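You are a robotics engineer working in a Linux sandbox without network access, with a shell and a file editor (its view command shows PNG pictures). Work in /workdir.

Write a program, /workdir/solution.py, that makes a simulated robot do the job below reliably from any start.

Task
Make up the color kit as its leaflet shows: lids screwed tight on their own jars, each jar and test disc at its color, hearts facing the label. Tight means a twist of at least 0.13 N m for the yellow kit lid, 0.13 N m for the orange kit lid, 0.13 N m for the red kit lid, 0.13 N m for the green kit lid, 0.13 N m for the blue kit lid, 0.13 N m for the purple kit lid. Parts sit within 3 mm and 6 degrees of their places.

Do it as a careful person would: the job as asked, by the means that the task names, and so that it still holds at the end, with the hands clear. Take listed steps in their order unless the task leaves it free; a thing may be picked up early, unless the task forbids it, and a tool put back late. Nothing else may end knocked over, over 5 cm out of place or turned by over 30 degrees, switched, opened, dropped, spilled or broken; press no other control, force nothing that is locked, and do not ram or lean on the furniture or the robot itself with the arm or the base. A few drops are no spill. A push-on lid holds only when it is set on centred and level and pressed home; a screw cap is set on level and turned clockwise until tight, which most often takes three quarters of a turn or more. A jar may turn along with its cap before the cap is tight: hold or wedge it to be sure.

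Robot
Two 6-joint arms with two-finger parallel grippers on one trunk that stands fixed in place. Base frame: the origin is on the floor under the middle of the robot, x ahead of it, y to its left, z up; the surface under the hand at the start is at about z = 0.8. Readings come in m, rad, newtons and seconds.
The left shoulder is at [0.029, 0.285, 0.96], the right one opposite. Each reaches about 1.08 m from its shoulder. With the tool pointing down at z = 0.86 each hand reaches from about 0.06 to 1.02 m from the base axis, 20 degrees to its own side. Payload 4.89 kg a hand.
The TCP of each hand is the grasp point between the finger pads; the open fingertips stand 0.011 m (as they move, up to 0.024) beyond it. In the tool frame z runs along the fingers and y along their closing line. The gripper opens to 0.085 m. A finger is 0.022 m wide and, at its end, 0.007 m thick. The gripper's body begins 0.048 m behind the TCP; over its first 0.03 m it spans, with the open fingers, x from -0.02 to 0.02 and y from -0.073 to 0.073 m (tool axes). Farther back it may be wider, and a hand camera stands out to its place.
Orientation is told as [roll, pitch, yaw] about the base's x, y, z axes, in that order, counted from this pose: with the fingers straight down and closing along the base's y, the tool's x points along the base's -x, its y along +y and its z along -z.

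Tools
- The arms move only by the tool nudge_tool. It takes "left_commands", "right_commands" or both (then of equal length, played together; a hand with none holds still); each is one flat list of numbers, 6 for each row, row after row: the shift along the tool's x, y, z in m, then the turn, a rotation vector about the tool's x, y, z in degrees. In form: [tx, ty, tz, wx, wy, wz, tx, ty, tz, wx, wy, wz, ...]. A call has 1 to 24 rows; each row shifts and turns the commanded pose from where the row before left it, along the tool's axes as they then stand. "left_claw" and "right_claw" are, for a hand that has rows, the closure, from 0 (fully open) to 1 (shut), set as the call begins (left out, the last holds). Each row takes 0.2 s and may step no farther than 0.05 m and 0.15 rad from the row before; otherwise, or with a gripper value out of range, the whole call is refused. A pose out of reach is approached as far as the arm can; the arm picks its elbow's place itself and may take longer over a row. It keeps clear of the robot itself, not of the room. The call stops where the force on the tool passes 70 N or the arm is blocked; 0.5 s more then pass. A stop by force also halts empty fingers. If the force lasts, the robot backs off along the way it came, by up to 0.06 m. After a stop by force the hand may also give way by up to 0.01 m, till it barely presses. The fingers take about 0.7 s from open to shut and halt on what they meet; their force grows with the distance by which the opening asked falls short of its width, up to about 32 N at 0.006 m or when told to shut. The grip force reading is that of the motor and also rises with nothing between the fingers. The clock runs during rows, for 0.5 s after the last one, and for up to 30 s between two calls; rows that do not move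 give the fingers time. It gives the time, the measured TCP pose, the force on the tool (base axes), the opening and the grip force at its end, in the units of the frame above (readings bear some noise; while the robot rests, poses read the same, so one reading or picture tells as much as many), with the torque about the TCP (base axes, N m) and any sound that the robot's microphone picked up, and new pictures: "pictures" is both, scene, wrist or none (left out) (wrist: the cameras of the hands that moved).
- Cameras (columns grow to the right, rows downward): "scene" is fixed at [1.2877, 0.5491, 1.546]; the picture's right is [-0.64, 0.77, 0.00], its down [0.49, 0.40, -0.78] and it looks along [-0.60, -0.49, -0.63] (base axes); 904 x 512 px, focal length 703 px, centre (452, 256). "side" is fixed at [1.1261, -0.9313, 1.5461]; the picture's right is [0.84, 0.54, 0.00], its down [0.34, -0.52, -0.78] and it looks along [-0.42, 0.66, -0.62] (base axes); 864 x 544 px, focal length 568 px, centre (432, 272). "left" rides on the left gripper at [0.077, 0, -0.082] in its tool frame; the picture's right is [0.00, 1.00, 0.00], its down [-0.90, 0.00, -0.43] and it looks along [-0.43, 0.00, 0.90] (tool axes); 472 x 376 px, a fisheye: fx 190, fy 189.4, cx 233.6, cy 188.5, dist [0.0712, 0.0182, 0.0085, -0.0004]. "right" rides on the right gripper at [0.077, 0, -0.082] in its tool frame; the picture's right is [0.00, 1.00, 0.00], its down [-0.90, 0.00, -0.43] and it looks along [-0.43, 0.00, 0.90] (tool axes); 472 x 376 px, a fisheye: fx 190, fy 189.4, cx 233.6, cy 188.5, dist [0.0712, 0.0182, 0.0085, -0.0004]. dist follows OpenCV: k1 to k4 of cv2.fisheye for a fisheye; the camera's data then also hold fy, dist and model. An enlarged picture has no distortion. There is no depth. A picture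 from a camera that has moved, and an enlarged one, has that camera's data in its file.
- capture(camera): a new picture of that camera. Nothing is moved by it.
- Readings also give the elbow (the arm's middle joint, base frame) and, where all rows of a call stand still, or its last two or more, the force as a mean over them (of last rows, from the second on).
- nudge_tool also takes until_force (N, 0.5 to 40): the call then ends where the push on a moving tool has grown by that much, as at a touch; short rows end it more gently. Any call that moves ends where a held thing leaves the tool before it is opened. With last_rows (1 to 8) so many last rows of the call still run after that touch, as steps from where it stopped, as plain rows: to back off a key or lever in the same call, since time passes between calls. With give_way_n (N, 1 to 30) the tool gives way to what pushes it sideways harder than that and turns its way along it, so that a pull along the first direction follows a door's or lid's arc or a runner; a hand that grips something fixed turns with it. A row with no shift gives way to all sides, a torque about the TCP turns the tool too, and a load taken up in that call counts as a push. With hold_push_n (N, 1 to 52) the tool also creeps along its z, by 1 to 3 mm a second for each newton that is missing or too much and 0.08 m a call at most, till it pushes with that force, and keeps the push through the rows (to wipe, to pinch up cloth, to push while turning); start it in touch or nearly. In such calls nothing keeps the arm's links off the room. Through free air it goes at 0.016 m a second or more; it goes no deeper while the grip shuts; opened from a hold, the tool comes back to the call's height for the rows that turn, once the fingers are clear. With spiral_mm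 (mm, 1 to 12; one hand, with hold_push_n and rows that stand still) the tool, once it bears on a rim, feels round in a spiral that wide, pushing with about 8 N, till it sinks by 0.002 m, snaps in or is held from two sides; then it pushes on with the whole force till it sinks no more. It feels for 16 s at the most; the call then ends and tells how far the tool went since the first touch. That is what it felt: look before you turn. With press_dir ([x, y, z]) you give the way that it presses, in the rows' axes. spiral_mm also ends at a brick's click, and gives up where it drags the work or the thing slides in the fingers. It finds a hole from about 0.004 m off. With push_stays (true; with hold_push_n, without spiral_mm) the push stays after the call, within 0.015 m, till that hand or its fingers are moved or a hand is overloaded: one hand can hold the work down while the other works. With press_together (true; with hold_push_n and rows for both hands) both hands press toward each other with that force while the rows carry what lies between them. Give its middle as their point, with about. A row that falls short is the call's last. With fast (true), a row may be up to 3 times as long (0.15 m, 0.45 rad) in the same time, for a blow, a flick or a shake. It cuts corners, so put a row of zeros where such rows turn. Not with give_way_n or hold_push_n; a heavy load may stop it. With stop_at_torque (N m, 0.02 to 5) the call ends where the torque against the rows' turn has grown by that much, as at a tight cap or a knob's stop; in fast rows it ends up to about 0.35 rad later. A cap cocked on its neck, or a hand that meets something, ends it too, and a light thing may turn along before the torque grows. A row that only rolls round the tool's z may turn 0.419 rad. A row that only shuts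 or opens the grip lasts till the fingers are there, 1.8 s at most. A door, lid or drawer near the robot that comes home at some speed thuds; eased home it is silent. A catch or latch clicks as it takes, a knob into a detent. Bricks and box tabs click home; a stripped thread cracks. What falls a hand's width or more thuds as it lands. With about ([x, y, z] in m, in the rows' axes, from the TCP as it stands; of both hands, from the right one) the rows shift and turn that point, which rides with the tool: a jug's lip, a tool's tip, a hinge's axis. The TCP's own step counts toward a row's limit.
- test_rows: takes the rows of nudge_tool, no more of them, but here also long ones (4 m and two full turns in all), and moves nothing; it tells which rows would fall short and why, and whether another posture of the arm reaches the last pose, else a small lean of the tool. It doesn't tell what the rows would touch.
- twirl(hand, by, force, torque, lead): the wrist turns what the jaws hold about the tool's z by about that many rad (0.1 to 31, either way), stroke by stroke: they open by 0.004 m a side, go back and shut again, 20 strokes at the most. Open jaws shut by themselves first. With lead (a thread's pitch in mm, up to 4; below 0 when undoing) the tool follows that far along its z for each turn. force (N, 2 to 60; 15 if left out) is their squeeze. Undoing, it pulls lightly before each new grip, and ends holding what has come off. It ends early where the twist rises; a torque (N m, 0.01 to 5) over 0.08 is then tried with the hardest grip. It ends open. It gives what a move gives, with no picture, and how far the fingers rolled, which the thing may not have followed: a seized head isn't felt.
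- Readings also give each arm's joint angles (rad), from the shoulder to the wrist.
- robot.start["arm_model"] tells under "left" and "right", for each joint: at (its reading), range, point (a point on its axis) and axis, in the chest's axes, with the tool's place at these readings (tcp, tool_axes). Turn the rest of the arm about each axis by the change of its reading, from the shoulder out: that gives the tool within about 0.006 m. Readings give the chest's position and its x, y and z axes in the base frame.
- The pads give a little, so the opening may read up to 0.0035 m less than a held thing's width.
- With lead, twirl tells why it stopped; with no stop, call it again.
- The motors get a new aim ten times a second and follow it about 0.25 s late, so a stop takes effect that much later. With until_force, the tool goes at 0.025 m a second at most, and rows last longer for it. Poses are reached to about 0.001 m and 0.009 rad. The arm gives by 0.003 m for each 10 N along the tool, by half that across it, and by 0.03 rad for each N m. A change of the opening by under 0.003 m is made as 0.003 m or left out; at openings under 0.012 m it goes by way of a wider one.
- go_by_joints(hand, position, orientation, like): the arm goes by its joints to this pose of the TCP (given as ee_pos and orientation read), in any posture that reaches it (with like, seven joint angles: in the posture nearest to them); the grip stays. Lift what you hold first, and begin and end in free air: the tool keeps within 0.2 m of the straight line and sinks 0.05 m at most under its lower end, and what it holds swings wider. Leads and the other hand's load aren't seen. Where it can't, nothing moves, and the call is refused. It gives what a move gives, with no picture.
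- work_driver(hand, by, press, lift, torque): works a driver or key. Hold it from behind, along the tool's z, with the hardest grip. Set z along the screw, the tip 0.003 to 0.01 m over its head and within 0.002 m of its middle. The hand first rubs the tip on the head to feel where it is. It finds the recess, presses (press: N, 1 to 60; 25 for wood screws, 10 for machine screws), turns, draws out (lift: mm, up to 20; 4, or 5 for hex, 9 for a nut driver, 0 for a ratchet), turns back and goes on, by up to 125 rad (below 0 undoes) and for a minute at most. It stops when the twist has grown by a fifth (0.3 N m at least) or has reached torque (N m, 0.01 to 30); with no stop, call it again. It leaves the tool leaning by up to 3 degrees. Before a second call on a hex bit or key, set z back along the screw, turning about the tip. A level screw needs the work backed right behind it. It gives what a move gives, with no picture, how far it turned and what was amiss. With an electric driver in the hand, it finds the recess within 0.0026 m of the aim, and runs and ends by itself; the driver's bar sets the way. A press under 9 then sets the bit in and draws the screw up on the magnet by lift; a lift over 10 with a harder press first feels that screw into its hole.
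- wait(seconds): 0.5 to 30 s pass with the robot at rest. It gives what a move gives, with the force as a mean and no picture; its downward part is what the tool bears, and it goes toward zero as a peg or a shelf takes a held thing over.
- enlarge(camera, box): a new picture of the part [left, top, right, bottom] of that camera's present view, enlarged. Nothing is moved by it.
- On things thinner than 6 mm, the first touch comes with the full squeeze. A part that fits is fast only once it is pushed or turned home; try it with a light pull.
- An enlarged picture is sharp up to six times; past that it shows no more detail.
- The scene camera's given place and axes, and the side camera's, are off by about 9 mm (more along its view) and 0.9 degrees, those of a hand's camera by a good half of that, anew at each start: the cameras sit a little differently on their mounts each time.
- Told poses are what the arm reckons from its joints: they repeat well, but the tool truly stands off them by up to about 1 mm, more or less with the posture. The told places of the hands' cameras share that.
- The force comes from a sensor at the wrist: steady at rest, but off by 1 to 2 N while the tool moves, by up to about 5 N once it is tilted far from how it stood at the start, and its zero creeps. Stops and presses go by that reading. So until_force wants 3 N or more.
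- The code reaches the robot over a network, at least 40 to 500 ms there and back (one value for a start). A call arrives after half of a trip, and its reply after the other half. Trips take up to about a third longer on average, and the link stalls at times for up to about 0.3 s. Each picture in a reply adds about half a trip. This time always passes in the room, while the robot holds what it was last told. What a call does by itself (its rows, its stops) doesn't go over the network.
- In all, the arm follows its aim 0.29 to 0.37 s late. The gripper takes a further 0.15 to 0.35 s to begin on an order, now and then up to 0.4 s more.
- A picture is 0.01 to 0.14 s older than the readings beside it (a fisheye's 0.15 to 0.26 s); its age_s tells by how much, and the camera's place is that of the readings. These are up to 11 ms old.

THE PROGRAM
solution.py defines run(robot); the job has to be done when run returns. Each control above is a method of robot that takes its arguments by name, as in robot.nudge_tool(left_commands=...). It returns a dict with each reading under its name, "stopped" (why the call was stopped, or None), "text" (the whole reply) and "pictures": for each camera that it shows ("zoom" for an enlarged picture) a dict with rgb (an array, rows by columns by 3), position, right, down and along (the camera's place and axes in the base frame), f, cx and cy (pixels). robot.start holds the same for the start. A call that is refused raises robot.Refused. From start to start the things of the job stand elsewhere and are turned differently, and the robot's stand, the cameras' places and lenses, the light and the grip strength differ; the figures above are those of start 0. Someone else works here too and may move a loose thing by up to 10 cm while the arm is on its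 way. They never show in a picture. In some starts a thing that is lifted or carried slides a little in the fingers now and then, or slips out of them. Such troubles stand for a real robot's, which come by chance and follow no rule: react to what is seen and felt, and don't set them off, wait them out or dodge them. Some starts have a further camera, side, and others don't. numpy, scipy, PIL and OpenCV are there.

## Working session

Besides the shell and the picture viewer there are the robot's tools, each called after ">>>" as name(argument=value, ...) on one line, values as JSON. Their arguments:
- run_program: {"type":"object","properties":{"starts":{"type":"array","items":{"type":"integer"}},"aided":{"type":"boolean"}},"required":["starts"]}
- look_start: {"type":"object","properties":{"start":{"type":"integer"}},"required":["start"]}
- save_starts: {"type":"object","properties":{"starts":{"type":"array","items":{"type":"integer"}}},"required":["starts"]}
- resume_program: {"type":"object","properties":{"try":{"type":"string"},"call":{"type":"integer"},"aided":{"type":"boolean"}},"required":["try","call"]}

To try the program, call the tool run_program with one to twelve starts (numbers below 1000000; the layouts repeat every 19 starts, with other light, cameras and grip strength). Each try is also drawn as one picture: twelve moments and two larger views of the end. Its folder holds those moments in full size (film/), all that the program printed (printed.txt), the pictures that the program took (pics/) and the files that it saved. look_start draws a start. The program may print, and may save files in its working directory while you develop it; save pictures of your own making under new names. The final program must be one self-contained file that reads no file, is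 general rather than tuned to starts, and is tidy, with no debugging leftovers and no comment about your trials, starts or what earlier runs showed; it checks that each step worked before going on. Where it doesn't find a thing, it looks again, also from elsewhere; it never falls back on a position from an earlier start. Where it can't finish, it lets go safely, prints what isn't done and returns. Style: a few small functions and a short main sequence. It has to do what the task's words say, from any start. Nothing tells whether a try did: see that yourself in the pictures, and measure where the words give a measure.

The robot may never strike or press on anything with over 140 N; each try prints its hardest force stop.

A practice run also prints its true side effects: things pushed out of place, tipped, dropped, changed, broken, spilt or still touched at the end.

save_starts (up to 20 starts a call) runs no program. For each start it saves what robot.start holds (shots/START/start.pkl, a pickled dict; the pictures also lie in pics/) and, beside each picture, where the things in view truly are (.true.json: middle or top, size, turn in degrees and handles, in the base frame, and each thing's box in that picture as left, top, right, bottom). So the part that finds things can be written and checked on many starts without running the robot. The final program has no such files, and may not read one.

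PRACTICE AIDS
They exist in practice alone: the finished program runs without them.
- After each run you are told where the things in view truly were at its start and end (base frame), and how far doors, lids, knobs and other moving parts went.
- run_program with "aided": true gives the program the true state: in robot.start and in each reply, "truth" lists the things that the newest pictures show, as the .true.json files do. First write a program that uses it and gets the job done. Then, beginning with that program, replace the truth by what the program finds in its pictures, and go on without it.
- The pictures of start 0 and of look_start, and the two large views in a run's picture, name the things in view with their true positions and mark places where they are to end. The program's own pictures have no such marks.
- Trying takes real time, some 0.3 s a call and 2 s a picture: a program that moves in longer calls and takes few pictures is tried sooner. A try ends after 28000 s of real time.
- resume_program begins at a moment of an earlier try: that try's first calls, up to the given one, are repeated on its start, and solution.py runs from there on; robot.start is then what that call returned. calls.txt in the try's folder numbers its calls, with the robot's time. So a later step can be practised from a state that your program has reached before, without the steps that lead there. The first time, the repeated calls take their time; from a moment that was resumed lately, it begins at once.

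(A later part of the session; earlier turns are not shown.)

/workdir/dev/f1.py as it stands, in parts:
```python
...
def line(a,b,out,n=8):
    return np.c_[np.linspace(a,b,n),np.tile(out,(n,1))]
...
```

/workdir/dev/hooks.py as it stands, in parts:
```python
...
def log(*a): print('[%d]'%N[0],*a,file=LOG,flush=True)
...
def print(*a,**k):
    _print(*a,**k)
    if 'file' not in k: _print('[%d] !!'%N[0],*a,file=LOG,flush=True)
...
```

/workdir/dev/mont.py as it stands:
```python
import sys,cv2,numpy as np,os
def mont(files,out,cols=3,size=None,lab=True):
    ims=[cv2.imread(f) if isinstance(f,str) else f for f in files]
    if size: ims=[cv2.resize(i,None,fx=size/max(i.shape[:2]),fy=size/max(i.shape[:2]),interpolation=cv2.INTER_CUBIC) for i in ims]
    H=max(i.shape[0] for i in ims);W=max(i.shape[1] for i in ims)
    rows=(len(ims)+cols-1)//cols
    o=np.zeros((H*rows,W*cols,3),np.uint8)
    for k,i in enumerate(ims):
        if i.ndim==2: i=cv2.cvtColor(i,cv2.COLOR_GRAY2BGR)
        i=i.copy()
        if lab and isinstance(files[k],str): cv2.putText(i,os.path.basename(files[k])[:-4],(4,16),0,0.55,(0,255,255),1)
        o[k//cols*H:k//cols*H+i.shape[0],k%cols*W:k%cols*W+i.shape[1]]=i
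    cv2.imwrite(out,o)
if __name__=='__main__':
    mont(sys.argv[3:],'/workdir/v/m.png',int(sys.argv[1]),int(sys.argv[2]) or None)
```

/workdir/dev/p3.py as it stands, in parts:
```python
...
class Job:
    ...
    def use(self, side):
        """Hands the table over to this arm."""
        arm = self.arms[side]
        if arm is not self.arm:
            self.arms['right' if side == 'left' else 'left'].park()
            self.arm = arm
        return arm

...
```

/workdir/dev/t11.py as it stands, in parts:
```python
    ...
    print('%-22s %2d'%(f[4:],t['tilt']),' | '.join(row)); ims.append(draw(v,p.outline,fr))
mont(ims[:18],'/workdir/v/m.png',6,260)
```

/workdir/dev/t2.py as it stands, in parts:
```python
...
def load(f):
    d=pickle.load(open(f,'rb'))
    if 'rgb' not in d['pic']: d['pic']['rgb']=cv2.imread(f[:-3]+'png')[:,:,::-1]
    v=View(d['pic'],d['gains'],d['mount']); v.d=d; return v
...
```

```bash
cd /workdir; for s in 1 4 5 7; do echo "--- $s"; awk '/==/{p=$3" "$4; n=0} /sight/ && /roll/ && $3>0.9 {print p, $0}' runs/017_start$s/log.txt | sed 's/ sight//; s/  */ /g; s/true//; s/\.0,/,/g; s/\.0\]/]/' | cut -c1-130 | head -24; done
```

```text
--- 1
purple disc [622] 1.6 [647.1, -246.4, 826.8] y176.2 t6.4 roll -1.0 lean -6.4 ('', [646, -247, 826], -93, 6)
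purple disc [626] 1.6 [647.9, -246.4, 825.5] y176.5 t6.2 roll -1.0 lean -6.1 ('', [646, -247, 826], -93, 6)
purple disc [644] 1.1 [578.7, -46.5, 826.6] y176.4 t3.7 roll -1.3 lean 3.5 ('', [576, -47, 827], -93, 5)
blue disc [648] 1.2 [710, -194.4, 826] y176.8 t5.9 roll 3.4 lean 4.9 ('', [708, -195, 826.0], -94, 7)
blue disc [652] 1.5 [710.1, -194.5, 826.4] y176.5 t6.0 roll 3.4 lean 4.9 ('', [708, -195, 826], -94, 7)
blue disc [696] 1.8 [713.2, -194.1, 825.9] y177.4 t2.7 roll 2.7 lean 0.0 ('', [711, -194, 826], -94, 5)
blue disc [700] 1.8 [713.1, -194.1, 826.3] y176.5 t5.4 roll 5.4 lean 0.1 ('', [711, -194, 826], -94, 5)
blue disc [718] 1.6 [583.6, 12.6, 826.7] y178.0 t4.5 roll 4.5 lean 0.8 ('', [581, 12, 827], -93, 7)
green disc [722] 1.5 [710.5, -251.6, 826.3] y173.8 t4.5 roll -4.4 lean 0.8 ('', [709, -252, 826], -95, 5)
green disc [728] 1.5 [710.8, -251.8, 826.2] y174.0 t4.5 roll -4.5 lean 0.7 ('', [709, -252, 826], -95, 5)
green disc [748] 1.1 [589.3, 65.4, 825.8] y175.8 t3.2 roll -2.6 lean 1.8 ('', [586, 65, 827], -93, 5)
red disc [752] 1.9 [660.6, -188.7, 826.3] y175.4 t6.8 roll 2.5 lean -6.4 ('', [659, -189, 826], -95, 7)
red disc [757] 2.0 [661.3, -188.9, 825] y174.8 t6.7 roll 2.7 lean -6.1 ('', [659, -189, 826.0], -95, 7)
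red disc [777] 1.2 [660.9, -48.1, 827.3] y175.6 t4.8 roll 3.7 lean 3.1 ('', [659, -49, 827], -94, 8)
orange disc [784] 1.8 [709, -307, 825.3] y173.4 t3.0 roll -2.8 lean 0.9 ('', [707, -307, 826], -96, 3)
orange disc [788] 1.8 [708.3, -307, 826.6] y174.5 t4.2 roll -4.1 lean 1.0 ('', [707, -307, 826], -96, 3)
orange disc [816] 1.6 [666.1, 2.6, 826.9] y176.4 t1.2 roll -0.1 lean 1.2 ('', [664, 2, 827], -94, 1)
yellow disc [820] 1.6 [654.9, -300.2, 824.4] y172.2 t10.9 roll -9.7 lean -5.0 ('', [652, -299, 826], -97, 13)
yellow disc [823] 1.6 [655.5, -299.9, 824.1] y172.7 t11.4 roll -10.6 lean -4.0 ('', [652, -299, 826], -97, 13)
yellow disc [843] 1.5 [670, 57.5, 826.3] y175.3 t11.1 roll -9.8 lean 5.1 ('', [668, 58, 827], -93, 12)
green bottle [992] 1.0 [587.6, -39, 825.9] y172.8 t6.0 roll -2.9 lean 5.3 ('', [585, -39, 827], -96, 7)
green bottle [997] 1.3 [593.3, 19.6, 826.5] y174.2 t10.0 roll 8.2 lean 5.8 ('', [591, 19, 827], -98, 13)
green bottle [1007] 1.2 [666.5, -44.6, 827.7] y175.3 t4.3 roll 3.1 lean 2.9 ('', [665, -45, 827], -96, 10)
green bottle [1012] 1.0 [671, 8.4, 826.9] y173.4 t6.5 roll -2.5 lean 5.9 ('', [669, 8, 827], -96, 7)
--- 4
purple disc [666] 1.5 [502.4, -173, 826.8] y178.3 t6.9 roll 1.7 lean -6.6 ('', [501, -172, 826], -91, 6)
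purple disc [670] 1.6 [502.8, -173, 826.3] y178.5 t5.5 roll 0.8 lean -5.5 ('', [501, -172, 826], -91, 6)
purple disc [688] 1.0 [437.9, 17.3, 827.2] y-178.0 t0.2 roll 0.2 lean 0.1 ('', [436, 17, 827], -89, 4)
blue disc [692] 1.8 [566.2, -118.2, 825.9] y179.5 t3.6 roll 3.5 lean -0.7 ('', [564, -118, 826], -92, 5)
blue disc [696] 1.7 [565.3, -118.2, 826.6] y178.7 t3.7 roll 3.7 lean -0.7 ('', [564, -118, 826], -92, 5)
blue disc [714] 1.4 [437.2, 73.6, 826.8] y-178.1 t7.4 roll 6.8 lean 2.8 ('', [435, 74, 827], -89, 10)
green disc [751] 1.0 [469.3, 147.7, 826.3] y-76.7 t1.8 roll 1.4 lean 1.2 ('', [562, -174, 826], -92, 5)
green disc [777] 1.0 [469.5, 147.9, 826.5] y-76.8 t2.9 roll 2.7 lean 1.1 ('', [562, -174, 826], -92, 5)
red disc [795] 1.6 [507.1, -116.1, 826.1] y177.8 t6.2 roll 6.2 lean 0.2 ('', [506, -115, 826], -92, 6)
red disc [800] 1.9 [506.9, -115.9, 827.1] y178.2 t6.1 roll 6.1 lean 0.0 ('', [506, -115, 826], -92, 6)
orange disc [907] 1.8 [559.9, -213.3, 827] y178.0 t6.9 roll 6.7 lean 1.5 ('', [559, -213, 826.0], -93, 9)
orange disc [910] 1.9 [560, -212.9, 826.7] y177.7 t7.1 roll 6.9 lean 1.6 ('', [559, -213, 826], -93, 9)
orange disc [925] 1.8 [559.8, -213.4, 827] y178.2 t6.9 roll 6.8 lean 1.3 ('', [559, -213, 826.0], -93, 9)
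orange disc [929] 1.8 [559.4, -213.3, 827.2] y178.7 t8.0 roll 7.8 lean 1.7 ('', [559, -213, 826], -93, 9)
orange disc [947] 1.2 [518.9, 76, 826.8] y-177.5 t8.5 roll 8.4 lean 1.4 ('', [517, 76, 827], -88, 10)
yellow disc [951] 1.9 [504.2, -212.6, 825.8] y177.8 t6.1 roll 3.4 lean -5.1 ('', [502, -212, 826], -92, 7)
yellow disc [954] 1.7 [505.4, -212.4, 824.5] y178.2 t5.7 roll 3.3 lean -4.7 ('', [502, -212, 826], -92, 7)
yellow disc [974] 1.8 [517.5, 131.7, 827.2] y-177.6 t5.8 roll 5.8 lean 1.0 ('', [516, 132, 827], -88, 8)
green bottle [1119] 1.0 [440.2, 14.6, 826.9] y-179.2 t5.7 roll -2.3 lean 5.2 ('', [439, 15, 827], -88, 7)
green bottle [1124] 1.2 [438.7, 73.6, 826.3] y-177.5 t9.7 roll 7.9 lean 5.8 ('', [437, 74, 827], -90, 13)
green bottle [1129] 1.4 [519.1, 75.9, 826.8] y-177.4 t8.5 roll 8.3 lean 1.4 ('', [517, 76, 827], -88, 10)
green bottle [1134] 1.7 [517.6, 131.7, 826.9] y-177.6 t6.6 roll 6.5 lean 1.1 ('', [516, 132, 827], -88, 8)
purple disc [1139] 1.0 [440.4, 14.6, 826.3] y-179.1 t6.0 roll -3.1 lean 5.2 ('', [439, 15, 827], -88, 7)
purple disc [1165] 1.0 [439.9, 14.7, 826.9] y-179.2 t5.9 roll -2.7 lean 5.2 ('', [439, 15, 827], -88, 7)
--- 5
purple disc [652] 1.3 [568.2, -212.3, 826.6] y179.8 t7.3 roll 3.2 lean -6.5 ('', [567, -213, 826], -90, 7)
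purple disc [657] 1.3 [568.9, -212.2, 826] y-179.8 t7.3 roll 4.7 lean -5.5 ('', [567, -213, 826.0], -90, 7)
purple disc [675] 1.1 [490.4, -16.6, 826.1] y175.7 t6.3 roll -6.3 lean 0.3 ('', [489, -17, 827], -93, 10)
blue disc [679] 1.9 [630.8, -156.7, 825.7] y-178.3 t5.9 roll 5.4 lean -2.4 ('', [629, -158, 826], -89, 7)
blue disc [684] 1.8 [630.3, -156.5, 826.2] y-179.0 t6.7 roll 6.0 lean -2.9 ('', [629, -158, 826], -89, 7)
blue disc [704] 1.4 [496.2, 45, 826.3] y177.4 t9.7 roll 8.5 lean 4.6 ('', [495, 44, 827], -94, 12)
green disc [709] 1.7 [635.4, -205.2, 825.9] y179.7 t7.7 roll 5.8 lean -5.1 ('', [634, -206, 826], -90, 9)
green disc [715] 1.6 [635.5, -204.8, 826.3] y179.6 t8.9 roll 7.0 lean -5.6 ('', [634, -206, 826], -90, 9)
red disc [802] 1.1 [574.7, -149, 825.6] y178.7 t8.4 roll 6.3 lean 5.4 ('', [574, -150, 826], -92, 11)
red disc [807] 1.6 [574.1, -148.8, 827] y179.1 t8.4 roll 6.5 lean 5.2 ('', [574, -150, 826.0], -92, 11)
red disc [825] 1.0 [573.3, -15.8, 827.1] y176.2 t6.5 roll 6.2 lean 1.8 ('', [572, -17, 827], -95, 9)
orange disc [832] 1.9 [635.7, -260.3, 826.4] y177.7 t8.5 roll 7.6 lean -3.8 ('', [634, -261, 826], -90, 9)
orange disc [835] 1.8 [635.2, -260, 827.4] y179.5 t8.5 roll 7.4 lean -4.2 ('', [634, -261, 826], -90, 9)
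orange disc [853] 1.0 [578.2, 39.9, 827] y176.8 t8.0 roll 7.8 lean 1.5 ('', [577, 39, 827.0], -94, 11)
yellow disc [857] 1.7 [576.2, -259.1, 825.5] y179.1 t7.9 roll 7.4 lean -2.5 ('', [575, -260, 826], -90, 9)
yellow disc [860] 1.6 [576.6, -259.1, 825.3] y179.8 t8.2 roll 8.1 lean -1.4 ('', [575, -260, 826], -90, 9)
yellow disc [878] 1.6 [582.9, 92.7, 826.6] y174.4 t9.1 roll -9.0 lean -1.4 ('', [582, 92, 827], -95, 12)
green bottle [970] 1.3 [500.8, 49.1, 826.6] y175.1 t10.5 roll 8.7 lean 5.9 ('', [500, 48, 827], -97, 13)
green bottle [985] 1.8 [587.8, 94.8, 826.5] y172.5 t10.4 roll -9.5 lean -4.2 ('', [586, 95, 827], -97, 13)
red disc [1184] 1.0 [613.7, -5.1, 826.3] y-89.9 t18.0 roll 3.5 lean -17.7 ('', [573, -15, 827], -96, 11)
red disc [1201] 1.0 [574.2, -13.8, 827.6] y174.1 t7.7 roll 3.2 lean 7.1 ('', [573, -15, 827], -96, 11)
orange disc [1258] 1.0 [579.8, 42, 826.9] y175.1 t10.2 roll 8.2 lean 6.0 ('', [578, 41, 827], -97, 13)
orange disc [1263] 1.0 [579.8, 41.9, 826.8] y175.1 t9.8 roll 7.8 lean 5.9 ('', [578, 41, 827], -97, 13)
green bottle [1300] 1.3 [501.6, 48.5, 826.2] y175.2 t9.8 roll 7.9 lean 5.7 ('', [500, 48, 827], -97, 13)
--- 7
purple disc [668] 1.7 [646.8, -273.5, 826.7] y179.7 t6.2 roll -0.5 lean -6.1 ('', [647, -275, 826], -90, 6)
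purple disc [671] 1.7 [647.8, -273.9, 825.9] y-179.9 t5.6 roll 0.3 lean -5.6 ('', [647, -275, 826], -90, 6)
purple disc [689] 1.1 [595.8, 16.1, 827.2] y84.1 t3.2 roll -2.7 lean 1.6 ('', [597, 16, 827], 176, 3)
blue disc [693] 2.0 [708.7, -218.4, 826.1] y-179.0 t4.5 roll 0.9 lean -4.4 ('', [708, -220, 826], -90, 6)
blue disc [694] 1.0 [664.6, -8.3, 826] y-132.7 t5.8 roll -1.5 lean 5.6 ('', [708, -220, 826.0], -90, 6)
blue disc [697] 2.0 [708.5, -218.6, 826.1] y-179.8 t5.7 roll 1.0 lean -5.6 ('', [708, -220, 826], -90, 6)
blue disc [741] 1.8 [707.5, -219.9, 826.1] y-179.9 t4.8 roll -4.8 lean 0.1 ('', [707, -221, 826], -90, 5)
blue disc [745] 1.7 [707.7, -219.9, 826.5] y179.7 t4.5 roll -4.5 lean -0.1 ('', [707, -221, 826], -90, 5)
blue disc [773] 1.2 [652.5, 13.8, 825.3] y85.4 t7.1 roll -7.1 lean -0.2 ('', [653, 15, 827], 177, 10)
green disc [778] 1.7 [711.5, -263.3, 825.9] y-179.8 t4.8 roll 0.4 lean -4.8 ('', [711, -265, 826], -90, 6)
green disc [783] 1.7 [711.6, -263.5, 826.3] y-179.6 t5.8 roll 0.1 lean -5.8 ('', [711, -265, 826], -90, 6)
green disc [819] 1.0 [711.2, 10, 827.3] y86.3 t7.7 roll 3.4 lean 6.9 ('', [712, 9, 827], 176, 5)
red disc [886] 2.0 [652.4, -204.8, 826.1] y-178.9 t6.6 roll -0.7 lean -6.5 ('', [652, -206, 826], -90, 6)
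red disc [891] 2.1 [652.9, -205.1, 825.6] y-179.5 t6.3 roll -0.6 lean -6.3 ('', [652, -206, 826], -90, 6)
red disc [909] 1.1 [593.6, -60.6, 828.2] y84.4 t3.0 roll 1.7 lean 2.5 ('', [594, -62, 827], 175, 9)
orange disc [916] 2.0 [713.4, -315, 825.7] y178.3 t3.3 roll 0.7 lean -3.3 ('', [712, -316, 826], -90, 6)
orange disc [920] 1.9 [712.6, -314.9, 827.2] y179.4 t3.5 roll 0.6 lean -3.4 ('', [712, -316, 826], -90, 6)
orange disc [938] 1.0 [647.1, -67.6, 827.4] y83.5 t0.3 roll -0.1 lean 0.3 ('', [648, -67, 827], 175, 6)
orange disc [944] 1.0 [647.1, -67.2, 827.7] y83.5 t0.9 roll 0.4 lean 0.9 ('', [648, -67, 827], 175, 6)
orange disc [975] 1.1 [647.3, -67.5, 827.6] y83.6 t1.6 roll -0.5 lean 1.5 ('', [648, -67, 827], 175, 6)
orange disc [980] 1.0 [647.2, -67.8, 827.6] y83.7 t1.6 roll -0.5 lean 1.5 ('', [648, -67, 827], 175, 6)
yellow disc [986] 1.9 [653.6, -315.5, 825.2] y179.6 t4.7 roll 0.6 lean -4.6 ('', [653, -316, 826], -90, 6)
yellow disc [990] 1.7 [654.1, -315.4, 825.1] y-179.6 t4.0 roll -0.2 lean -4.0 ('', [653, -316, 826], -90, 6)
yellow disc [1010] 1.0 [705.9, -69.1, 826.5] y85.8 t0.8 roll 0.7 lean 0.4 ('', [706, -69, 827], 176, 0)
```

```bash
cd /workdir; for s in 1 4 5 7; do echo "--- $s"; grep -o "\['.*" runs/017_start$s/log.txt | grep -v true | sort | uniq -c | sort -rn | head -8 | cut -c1-220; done; grep -n -m1 -B6 -A3 "stops so far" runs/017_start4/log.txt | cut -c1-220
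```

```text
--- 1
      1 ['the right tool went since the first touch: [0.0015, 0.002, -0.0001]']
      1 ['the right tool went since the first touch: [0.0009, -0.0019, -0.0002]']
      1 ['the right tool went since the first touch: [0.0008, 0.0022, 0.0001]']
      1 ['the right tool went since the first touch: [0.0007, 0.002, 0.0001]']
      1 ['the right tool went since the first touch: [0.0002, -0.0001, -0.0091]']
      1 ['the right tool went since the first touch: [-0.0018, -0.0015, -0.005]']
      1 ['the right tool went since the first touch: [-0.0003, 0.0006, -0.0088]']
      1 ['the right tool went since the first touch: [-0.0003, -0.0008, -0.0095]']
--- 4
    353 ['hardest press of base, trunk or arm so far: 67 N', 'stops so far: 1']
      1 ['the right tool went since the first touch: [0.0016, 0.0019, -0.0005]']
      1 ['the right tool went since the first touch: [0.0016, 0.0017, -0.0005]']
      1 ['the right tool went since the first touch: [0.0014, -0.0016, 0.0]']
      1 ['the right tool went since the first touch: [0.0005, -0.0022, -0.0007]']
      1 ['the right tool went since the first touch: [-0.0003, -0.0004, -0.0088]', 'hardest press of base, trunk or arm so far: 67 N', 'stops so far: 1']
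      1 ['the right forearm leant on something, up to 72 N', 'hardest press of base, trunk or arm so far: 67 N', 'stops so far: 1']
      1 ['the left tool went since the first touch: [0.0038, 0.0008, -0.0101]']
--- 5
      1 ['the right tool went since the first touch: [0.0023, 0.002, -0.0003]']
      1 ['the right tool went since the first touch: [0.0011, 0.0024, 0.0]']
      1 ['the right tool went since the first touch: [-0.0008, 0.0013, -0.005]']
      1 ['the left tool went since the first touch: [0.0016, -0.0012, -0.0005]']
      1 ['the left tool went since the first touch: [0.0015, 0.0019, 0.0001]']
      1 ['the left tool went since the first touch: [0.0004, 0.0025, -0.0051]']
      1 ['the left tool went since the first touch: [0.0001, 0.0006, -0.003]']
      1 ['the left tool went since the first touch: [-0.0004, 0.0001, -0.0057]']
--- 7
      1 ['the right tool went since the first touch: [0.0028, 0.0018, -0.0003]']
      1 ['the right tool went since the first touch: [0.0022, 0.0014, -0.0004]']
      1 ['the right tool went since the first touch: [0.0016, 0.0024, -0.0051]']
      1 ['the right tool went since the first touch: [0.0013, -0.0015, -0.0003]']
      1 ['the right tool went since the first touch: [0.001, -0.0003, -0.0087]']
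      1 ['the right tool went since the first touch: [0.0007, -0.0007, -0.0088]']
      1 ['the right tool went since the first touch: [0.0007, -0.0001, -0.0087]']
      1 ['the right tool went since the first touch: [0.0, -0.0002, -0.0087]']
501-[903]   sight -0.0 [493.5, -154.9, 826.2] y-177.0 t0.1 roll 0.0 lean -0.1 ('true', [559.0, -213.0, 826.0], -93.0, 9)
502-[904]   sight 0.1 [496.7, -209.9, 827.0] y175.1 t0.4 roll 0.0 lean 0.4 ('true', [559.0, -213.0, 826.0], -93.0, 9)
503-[905]   sight -0.0 [496.6, -102.5, 825.9] y168.5 t1.3 roll 0.7 lean 1.1 ('true', [559.0, -213.0, 826.0], -93.0, 9)
504-[906]   sight 0.0 [556.7, -109.1, 826.0] y177.0 t0.1 roll -0.0 lean -0.0 ('true', [559.0, -213.0, 826.0], -93.0, 9)
505-[907]   sight 1.8 [559.9, -213.3, 827.0] y178.0 t6.9 roll 6.7 lean 1.5 ('true', [559.0, -213.0, 826.0], -93.0, 9)
506-[910]   sight 1.9 [560.0, -212.9, 826.7] y177.7 t7.1 roll 6.9 lean 1.6 ('true', [559.0, -213.0, 826.0], -93.0, 9)
507:[912]     r [4] [564.5, -214.9, 865.5] y-92.1 t1.1 F [-0.5, 0.2, -1.0] Tz 0.03 w 0.0144 row 15 (): the arm was blocked; the comm ['the right forearm leant on something, up to 72 N', 'hardest press of base, trunk or a
508-[912] !! orange disc: the fingers met something
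509-[913]     r [] [564.2, -214.6, 865.8] y-92.1 t1.1 F [-0.7, 0.5, -0.2] Tz 0.03 w 0.0144  ['hardest press of base, trunk or arm so far: 67 N', 'stops so far: 1']
510-[914]     r [] [563.8, -214.3, 929.6] y-92.1 t1.1 F [-0.8, 0.8, 0.7] Tz 0.03 w 0.0144  ['hardest press of base, trunk or arm so far: 67 N', 'stops so far: 1']
```

```bash
cd /workdir; cat > dev/t12.py <<'E'
import re,sys,numpy as np,matplotlib; matplotlib.use('Agg'); import matplotlib.pyplot as P
runs=sys.argv[1:]; f,A=P.subplots(len(runs),1,figsize=(14,2.3*len(runs)),squeeze=False)
for a,r in zip(A[:,0],runs):
    T={int(l.split()[0]):float(l.split()[1]) for l in open(f'/workdir/runs/{r}/calls.txt') if l[0].isdigit()}
    D=[]
    for l in open(f'/workdir/runs/{r}/log.txt'):
        m=re.match(r'\[(\d+)\]   rack \[(.*?), (.*?), .*?\] y(\S+)',l)
        if m: D.append([T[int(m[1])],float(m[2]),float(m[3]),float(m[4])])
        m=re.match(r'\[(\d+)\] == (\w+) (\w+)',l)
        if m: a.axvline(T[int(m[1])],c='0.8'); a.text(T[int(m[1])],20,m[2][0]+m[3][:2],fontsize=7)
        m=re.match(r'\[(\d+)\]     . \[8, 3\]',l)
        if m: a.plot(T[int(m[1])],-5,'k^')
    D=np.array(D); a.plot(D[:,0],D[:,1:]-D[0,1:],'.-',ms=3); a.set_ylabel(r)
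P.tight_layout(); P.savefig('/workdir/v/m.png',dpi=90)
E
python3 dev/t12.py 017_start{1,4,5,7} || python3 -c "import matplotlib"
```

```text
Traceback (most recent call last):
  File "/workdir/dev/t12.py", line 1, in <module>
    import re,sys,numpy as np,matplotlib; matplotlib.use('Agg'); import matplotlib.pyplot as P
    ^^^^^^^^^^^^^^^^^^^^^^^^^^^^^^^^^^^^
ModuleNotFoundError: No module named 'matplotlib'
Traceback (most recent call last):
  File "<string>", line 1, in <module>
    import matplotlib
ModuleNotFoundError: No module named 'matplotlib'
```

```bash
cd /workdir; cat > dev/t12.py <<'E'
import re,sys,numpy as np,cv2
runs=sys.argv[1:]; out=[]
for r in runs:
    T={int(l.split()[0]):float(l.split()[1]) for l in open(f'/workdir/runs/{r}/calls.txt') if l[0].isdigit()}
    im=np.full((220,1400,3),255,np.uint8); k=1380/max(T.values()); X=lambda n:int(10+k*T[int(n)]); D=[]
    for v in range(-10,30,10): cv2.line(im,(0,150-5*v),(1400,150-5*v),(200,200,200))
    for l in open(f'/workdir/runs/{r}/log.txt'):
        m=re.match(r'\[(\d+)\]   rack \[(.*?), (.*?), .*?\] y(\S+)',l)
        if m: D.append([X(m[1]),float(m[2]),float(m[3]),float(m[4])])
        m=re.match(r'\[(\d+)\] == (\w+) (\w+)',l)
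        if m: cv2.line(im,(X(m[1]),0),(X(m[1]),220),(220,220,220)); cv2.putText(im,m[2][0]+m[3][:1],(X(m[1]),12),0,0.4,(0,0,0))
        m=re.match(r'\[(\d+)\]     . \[8, 3\]',l)
        if m: cv2.circle(im,(X(m[1]),210),3,(0,0,0),-1)
    D=np.array(D)
    for j,c in ((1,(0,0,255)),(2,(0,160,0)),(3,(255,0,0))): cv2.polylines(im,[np.c_[D[:,0],150-5*(D[:,j]-D[0,j])].astype(np.int32)],False,c,1,cv2.LINE_AA)
    out.append(im)
cv2.imwrite('/workdir/v/m.png',np.vstack(out))
E
python3 dev/t12.py 017_start{1,4,5,7}; python3 - <<'E'
import pickle,glob,numpy as np
np.set_printoptions(suppress=True,linewidth=200,precision=2)
last=None
for f in sorted(glob.glob('/workdir/runs/017_start4/p*.pkl')):
    n=int(f[-8:-4])
    d=pickle.load(open(f,'rb')); r=d['readings']
    if d['side']=='right' and (780<n<1000 or n<20):
        q=np.array(r['right_joint angles'])
        if last is None or np.abs(q-last).max()>0.25: print(n,q,r['right_elbow'],r['right_ee_pos'],r['right_orientation'][2]); last=q
E
```

```text
3 [ 0.1  -0.07  0.    1.62  1.55  1.57  0.1 ] [0.0299, -0.4161, 1.3839] [0.507, -0.2395, 1.1481] 0.0
6 [0.63 0.41 0.   1.38 1.8  1.57 0.63] [0.194, -0.3141, 1.349] [0.508, 0.0733, 1.0199] 0.0
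9 [ 0.73  0.53  0.    1.52  2.05  1.57 -0.84] [0.2159, -0.2697, 1.326] [0.4602, 0.1238, 0.8996] 1.571
12 [0.71 0.62 0.   1.32 1.94 1.57 0.71] [0.2429, -0.253, 1.305] [0.5134, 0.1465, 0.9203] 0.0
14 [0.54 0.39 0.   1.69 2.08 1.57 0.55] [0.195, -0.3298, 1.3531] [0.5082, 0.0071, 0.9199] -0.005
16 [0.62 0.38 0.   1.76 2.14 1.57 2.19] [0.185, -0.322, 1.3538] [0.4617, 0.0296, 0.8994] -1.569
794 [ 0.31 -0.03  0.    1.98  1.94  1.57  0.31] [0.045, -0.4168, 1.385] [0.4488, -0.1543, 0.9996] 0.0
805 [0.35 0.26 0.   1.96 2.22 1.57 1.94] [0.16, -0.3768, 1.371] [0.507, -0.1171, 0.8932] -1.599
808 [0.61 0.53 0.   1.46 1.98 1.57 0.58] [0.2309, -0.2929, 1.3281] [0.5355, 0.0744, 0.9295] 0.024
813 [0.55 0.49 0.   1.72 2.23 1.56 2.09] [0.227, -0.3108, 1.3352] [0.517, 0.0154, 0.8596] -1.548
816 [0.61 0.53 0.   1.45 1.98 1.57 0.58] [0.2311, -0.2921, 1.328] [0.5357, 0.0753, 0.9303] 0.028
821 [0.55 0.5  0.   1.71 2.21 1.57 2.08] [0.23, -0.308, 1.3329] [0.5192, 0.0185, 0.859] -1.536
824 [0.61 0.53 0.   1.46 1.98 1.57 0.57] [0.2307, -0.292, 1.328] [0.5344, 0.0744, 0.9295] 0.038
829 [0.55 0.51 0.   1.69 2.19 1.57 2.09] [0.2318, -0.3061, 1.331] [0.52, 0.0198, 0.8585] -1.538
838 [0.61 0.53 0.   1.45 1.98 1.58 0.57] [0.2321, -0.292, 1.327] [0.5362, 0.0744, 0.9295] 0.04
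840 [0.59 0.36 0.   1.75 2.11 1.57 0.56] [0.1819, -0.3301, 1.3571] [0.4741, 0.0166, 0.9118] 0.024
843 [ 0.31 -0.02  0.    1.97  1.94  1.57  0.3 ] [0.0479, -0.4159, 1.385] [0.4522, -0.1542, 0.9992] 0.002
849 [0.22 0.17 0.   1.49 1.67 1.57 0.22] [0.1298, -0.3968, 1.3788] [0.5816, -0.1647, 1.1007] 0.002
875 [ 0.31 -0.03  0.    1.97  1.95  1.57  0.31] [0.0469, -0.4171, 1.3851] [0.4516, -0.1542, 1.0001] 0.002
881 [0.22 0.18 0.   1.49 1.66 1.57 0.22] [0.1319, -0.3959, 1.378] [0.5818, -0.1642, 1.0992] 0.002
902 [ 0.31 -0.03  0.    1.97  1.94  1.57  0.31] [0.0472, -0.4169, 1.3849] [0.4509, -0.1536, 0.9998] 0.002
916 [0.61 0.53 0.   1.45 1.98 1.57 0.58] [0.2321, -0.2921, 1.3269] [0.5372, 0.075, 0.9307] 0.028
921 [ 0.3  -0.02  0.    1.96  1.93  1.57  0.3 ] [0.0482, -0.4169, 1.3851] [0.4518, -0.1546, 1.0009] 0.002
934 [0.14 0.26 0.   1.95 2.22 1.57 1.74] [0.167, -0.398, 1.3709] [0.5606, -0.2153, 0.8946] -1.595
937 [0.61 0.53 0.   1.45 1.98 1.57 0.58] [0.2322, -0.2919, 1.327] [0.5375, 0.0751, 0.9292] 0.029
940 [0.62 0.58 0.   1.58 2.16 1.57 2.16] [0.2461, -0.2779, 1.3149] [0.5173, 0.0737, 0.8546] -1.541
945 [0.61 0.53 0.   1.45 1.98 1.57 0.58] [0.232, -0.2923, 1.327] [0.5374, 0.075, 0.9299] 0.03
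950 [ 0.31 -0.03  0.    1.97  1.94  1.57  0.31] [0.047, -0.4172, 1.385] [0.4507, -0.1539, 1.0] 0.0
954 [0.18 0.04 0.   2.17 2.2  1.57 0.23] [0.074, -0.41, 1.3851] [0.4589, -0.2109, 0.91] -0.046
959 [0.16 0.16 0.   2.09 2.25 1.57 1.76] [0.125, -0.402, 1.3801] [0.5038, -0.2132, 0.8908] -1.599
962 [0.61 0.52 0.   1.46 1.99 1.57 0.58] [0.2309, -0.2931, 1.3279] [0.5373, 0.0748, 0.9308] 0.028
967 [0.69 0.67 0.   1.43 2.1  1.57 2.23] [0.2579, -0.2467, 1.2939] [0.516, 0.1297, 0.8538] -1.544
972 [0.61 0.53 0.   1.45 1.98 1.57 0.58] [0.2319, -0.2919, 1.3269] [0.5377, 0.0756, 0.9298] 0.028
977 [ 0.31 -0.02  0.    1.97  1.94  1.57  0.31] [0.0478, -0.417, 1.3851] [0.452, -0.1541, 0.9996] 0.0
981 [0.22 0.18 0.   1.48 1.66 1.57 0.22] [0.1331, -0.3962, 1.378] [0.582, -0.1641, 1.1001] 0.002
986 [0.1  0.11 0.   2.12 2.24 1.57 1.68] [0.107, -0.4081, 1.3821] [0.5015, -0.2391, 0.8989] -1.575
994 [0.61 0.53 0.   1.45 1.98 1.57 0.58] [0.2329, -0.2909, 1.327] [0.538, 0.0754, 0.9297] 0.024
```

View /workdir/v/m.png

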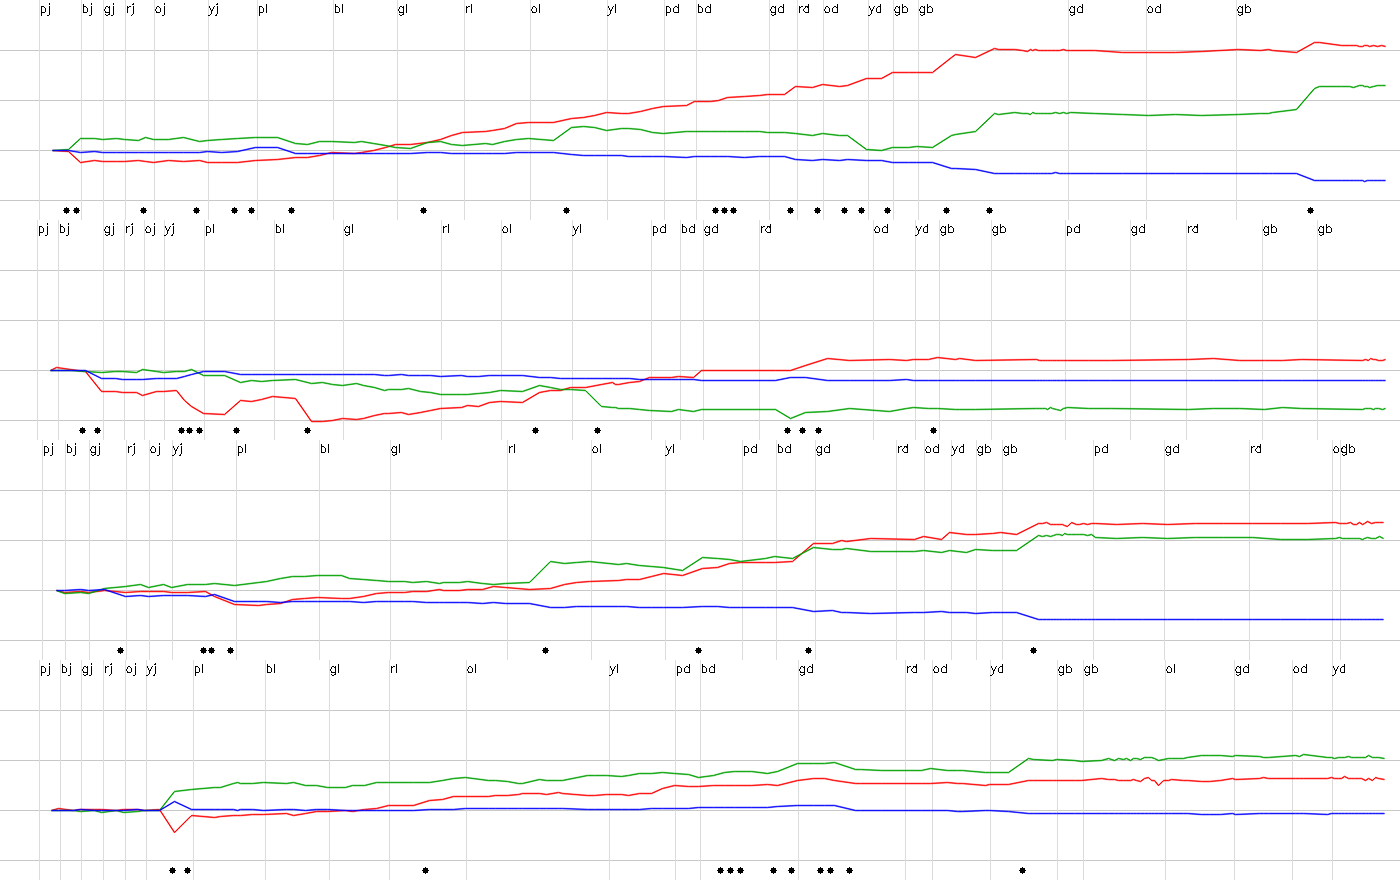

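```bash
cd /workdir/dev; cat kin.py k2.py k3.py; python3 mont.py 3 470 ../runs/017_start4/p0902.png ../runs/017_start4/p0921.png ../runs/017_start4/p0977.png ../runs/017_start4/p0981.png ../runs/017_start4/p1005.png ../runs/017_start4/film/08_1553s.png
```

```text
import sys,pickle,numpy as np
sys.path.insert(0,'/workdir/dev')
from core_old import *
M=pickle.load(open('/workdir/shots/6/start.pkl','rb'))['arm_model']
def fk(side,q):
    m=M[side]; R=np.eye(3); t=np.zeros(3); P=[];A=[]
    for a,p,d in zip(m['axis'],m['point'],q-np.array(m['at'])):
        a=np.array(a);p=np.array(p); P.append(R@p+t); A.append(R@a)
        Rj=turn(a*d); t=t+R@(p-Rj@p); R=R@Rj
    T=np.array(m['tool_axes']).T
    return np.array(P)+[0,0,.96],np.array(A),R@m['tcp']+t+[0,0,.96],R@T
def ik(side,place,axes,yaw):
    m=M[side]; q0=np.array(m['at']); q0[6]+= yaw*(1 if side=='left' else -1)
    def f(q):
        _,_,p,R=fk(side,q); return np.r_[p-place,0.2*Rotation.from_matrix(R@axes.T).as_rotvec(),q[2]]
    s=least_squares(f,q0); return s.x,np.abs(s.fun).max()
def seg(a,b,n=14): return a+(b-a)*np.linspace(0,1,n)[:,None]
def spheres(side,q,opening):
    P,A,p,R=fk(side,q); out=[]
    lat=unit(P[5]-P[4]); 
    out+=[('fore',seg(P[3],P[4],30),0.04),('w1',seg(P[4]-0.025*lat,P[5]+0.01*lat),0.042)]
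    d=unit(P[6]-P[5]); z=R[:,2]
    out+=[('w2',seg(P[5]-0.02*d,P[6]),0.042),('w3',seg(P[6]-0.02*z,p-0.12*z),0.042),('body',seg(p-0.12*z,p-0.09*z),0.04)]
    o=opening/2
    for s in(-1,1):
        for x in (-0.009,0.009):
            pts=[(o+0.003,tip_reach(opening)-0.004),(o+0.003,-0.005),(o+0.0255,tip_reach(opening)-0.04),(0.060,-0.072),(0.03,-0.085)]
            for a,b in zip(pts,pts[1:]): out.append(('fing',seg(p+R@[x,s*a[0],a[1]],p+R@[x,s*b[0],b[1]],8),0.005))
    out.append(('cam',seg(p+R@[0.03,0,-0.11],p+R@[0.08,0,-0.1]),0.025))
    return out
def leaflet(rack):
    e=seg(np.array([-0.107,-0.412,0.80]),np.array([0.047,-0.40,1.075]),60)
    pts=np.concatenate([e-[0,y,0] for y in np.arange(0,0.4,0.005)])
    g=[np.array([x,-0.47,z]) for z in np.arange(0.8,1.0,0.01) for x in np.arange(-0.107+0.56*(z-0.8),0.08-0.35*(z-0.8),0.01)]
    return np.r_[pts,g]+[rack[0],rack[1],0]
from scipy.spatial import cKDTree
def clearance(rack,rel,yaw,lean,opening,tip=False):
    tree=cKDTree(leaflet(rack)); ax=tool_axes(yaw,lean); place=np.array(rel)+[rack[0],rack[1],0]
    if tip: place=place-ax[:,2]*tip
    q,e=ik('right',place,ax,yaw)
    c=min((tree.query(pts)[0].min()-r,n) for n,pts,r in spheres('right',q,opening))
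    return '%4.0f %-4s%s'%(c[0]*1000,c[1],'!' if e>1e-3 else ' ')
if __name__=='__main__':
  d=np.radians
  leans={'0':(0,0),'y10':(10,90),'y20':(20,90),'y30':(30,90),'y40':(40,90),'-x20':(20,180),'+x20':(20,0),'-x+y30':(30,135),'+x+y30':(30,45)}
  print(' '*40,*['%-10s'%k for k in leans])
  for rack,rel,yaw,op in [((0.527,-0.05),(0.06,-0.348,0.85),-90,.045),((0.683,0.0),(0.06,-0.348,0.85),-90,.045),((0.627,0.05),(0.098,-0.361,0.85),-90,.045),((0.677,0.1),(0.093,-0.349,0.85),-90,.045),((0.527,0.0),(0.094,-0.356,0.85),-90,.045),((0.627,-0.05),(0.036,-0.344,0.85),-90,.045),((0.546,-0.033),(0.105,-0.363,0.85),-90,.045),((0.571,0.056),(0.14,-0.346,0.806),0,.045),((0.577,0),(-0.047,-0.306,0.85),-90,.045),
     ((0.527,-0.05),(-0.04,-0.352,0.808),0,.024),((0.527,-0.05),(-0.018,-0.352,0.808),0,.024),((0.527,-0.05),(-0.018,-0.352,0.823),0,.024),((0.677,0.1),(-0.018,-0.352,0.808),0,.024),((0.527,-0.05),(0.071,-0.283,0.83),-90,.02),((0.677,0.1),(0.071,-0.283,0.83),-90,.02),((0.677,0.1),(0.071,-0.283,0.83),90,.02),((0.527,-0.05),(-0.066,-0.29,0.808),0,.055),((0.527,-0.05),(-0.066,-0.29,0.808),90,.055)]:
    print('%-40s'%str((rack,rel,yaw)).replace(' ',''),*[clearance(rack,rel,d(yaw),lean_to(UP*np.cos(d(a))+heading(d(h))*np.sin(d(a))),op,tip=0.022) for a,h in leans.values()])
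from kin import *
d=np.radians
racks=[(0.527,-0.05),(0.677,0.1),(0.683,0.0),(0.5,0.054)]
def worst(rel,yaw,lean,op,back=(0,0.015,0.03,0.06,0.1)):
    ax=tool_axes(yaw,lean)
    return min((int(c.split()[0]),c.split()[1]) for r in racks for b in back for c in [clearance(r,np.array(rel)-b*ax[:,2],yaw,lean,op,tip=0.022)])
for off in (0,0.015):
  for ly in (6,10,14):
    print('block off',off,'y',ly,[(lx,worst((-0.04+off,-0.352,0.808),0,np.array([-d(ly),d(lx),0]),0.026)) for lx in (0,8,15)])
for a,h in ((25,135),(30,135),(30,150),(35,135)):
    l=lean_to(UP*np.cos(d(a))+heading(d(h))*np.sin(d(a)))
    print('bottle',a,h,[worst((x,-0.358,0.826),d(h-180),l,0.045,(0,0.04,0.1)) for x in (0.03,0.06,0.105)])
for a,ly in ((30,0),(40,0),(45,0),(35,10)):
    print('lying',a,ly,[worst((0.14,-0.346,0.806),d(y),np.array([-d(ly),-d(a),0]),0.045,(0,0.04,0.1)) for y in (0,180)])
for l in ((0,0),(0,-10),(-10,0),(-10,-10)):
    print('disc',l,[worst((0.071,-0.283,0.83),d(y),np.array([d(l[0]),d(l[1]),0]),0.014,(0,0.04)) for y in (-90,90)])
exec(open('k2.py').read().split('for off in')[0])
for off in (0.013,0.022):
  for ly in (0,3,8):
    print('block off',off,'y',ly,[(lx,worst((-0.04+off,-0.352,0.810),0,np.array([-d(ly),d(lx),0]),0.024)) for lx in (12,20,28)])
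for ly in (0,8,15): print('end grip',ly,worst((-0.04,-0.352,0.812),d(-90),np.array([-d(ly),0,0]),0.082))[ WARN:0@0.024] global loadsave.cpp:275 findDecoder imread_('../runs/017_start4/p1005.png'): can't open/read file: check file path/integrity
Traceback (most recent call last):
  File "/workdir/dev/mont.py", line 15, in <module>
    mont(sys.argv[3:],'/workdir/v/m.png',int(sys.argv[1]),int(sys.argv[2]) or None)
    ~~~~^^^^^^^^^^^^^^^^^^^^^^^^^^^^^^^^^^^^^^^^^^^^^^^^^^^^^^^^^^^^^^^^^^^^^^^^^^^
  File "/workdir/dev/mont.py", line 4, in mont
    if size: ims=[cv2.resize(i,None,fx=size/max(i.shape[:2]),fy=size/max(i.shape[:2]),interpolation=cv2.INTER_CUBIC) for i in ims]
                                                ^^^^^^^
AttributeError: 'NoneType' object has no attribute 'shape'
```

View /workdir/v/m.png

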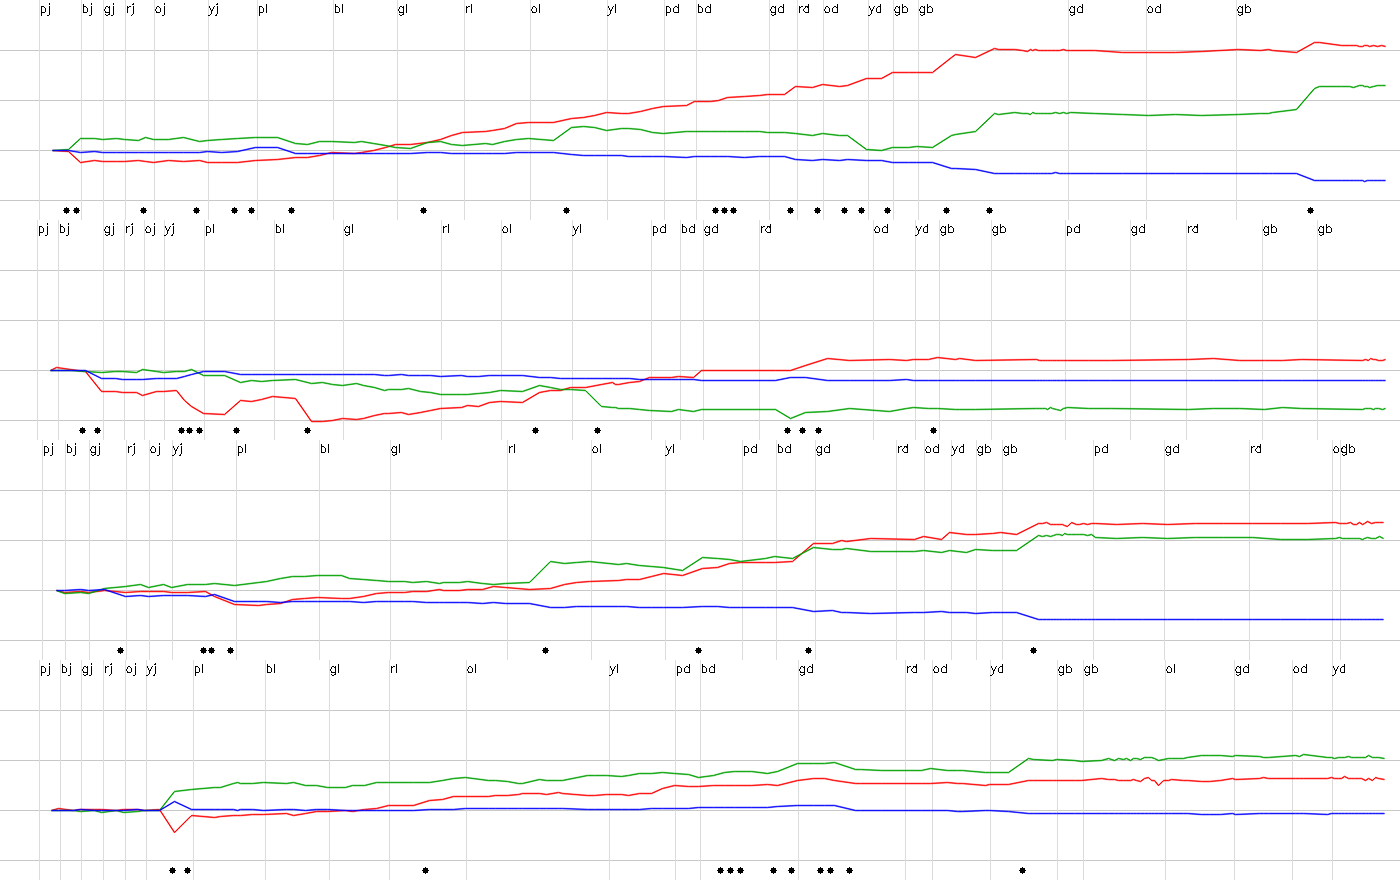

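```bash
cd /workdir/dev; R=../runs/017_start4; ls $R/p10[0-1]*.png | tr '\n' ' '; python3 mont.py 3 470 $R/p0794.png $R/p0902.png $R/p0921.png $R/p0977.png $R/p0981.png $R/film/08_1553s.png; grep -n "forearm\|knock\|thud\|sound" $R/calls.txt | head
```

```text
../runs/017_start4/p1001.png ../runs/017_start4/p1004.png ../runs/017_start4/p1007.png ../runs/017_start4/p1012.png ../runs/017_start4/p1014.png ../runs/017_start4/p1018.png 
```

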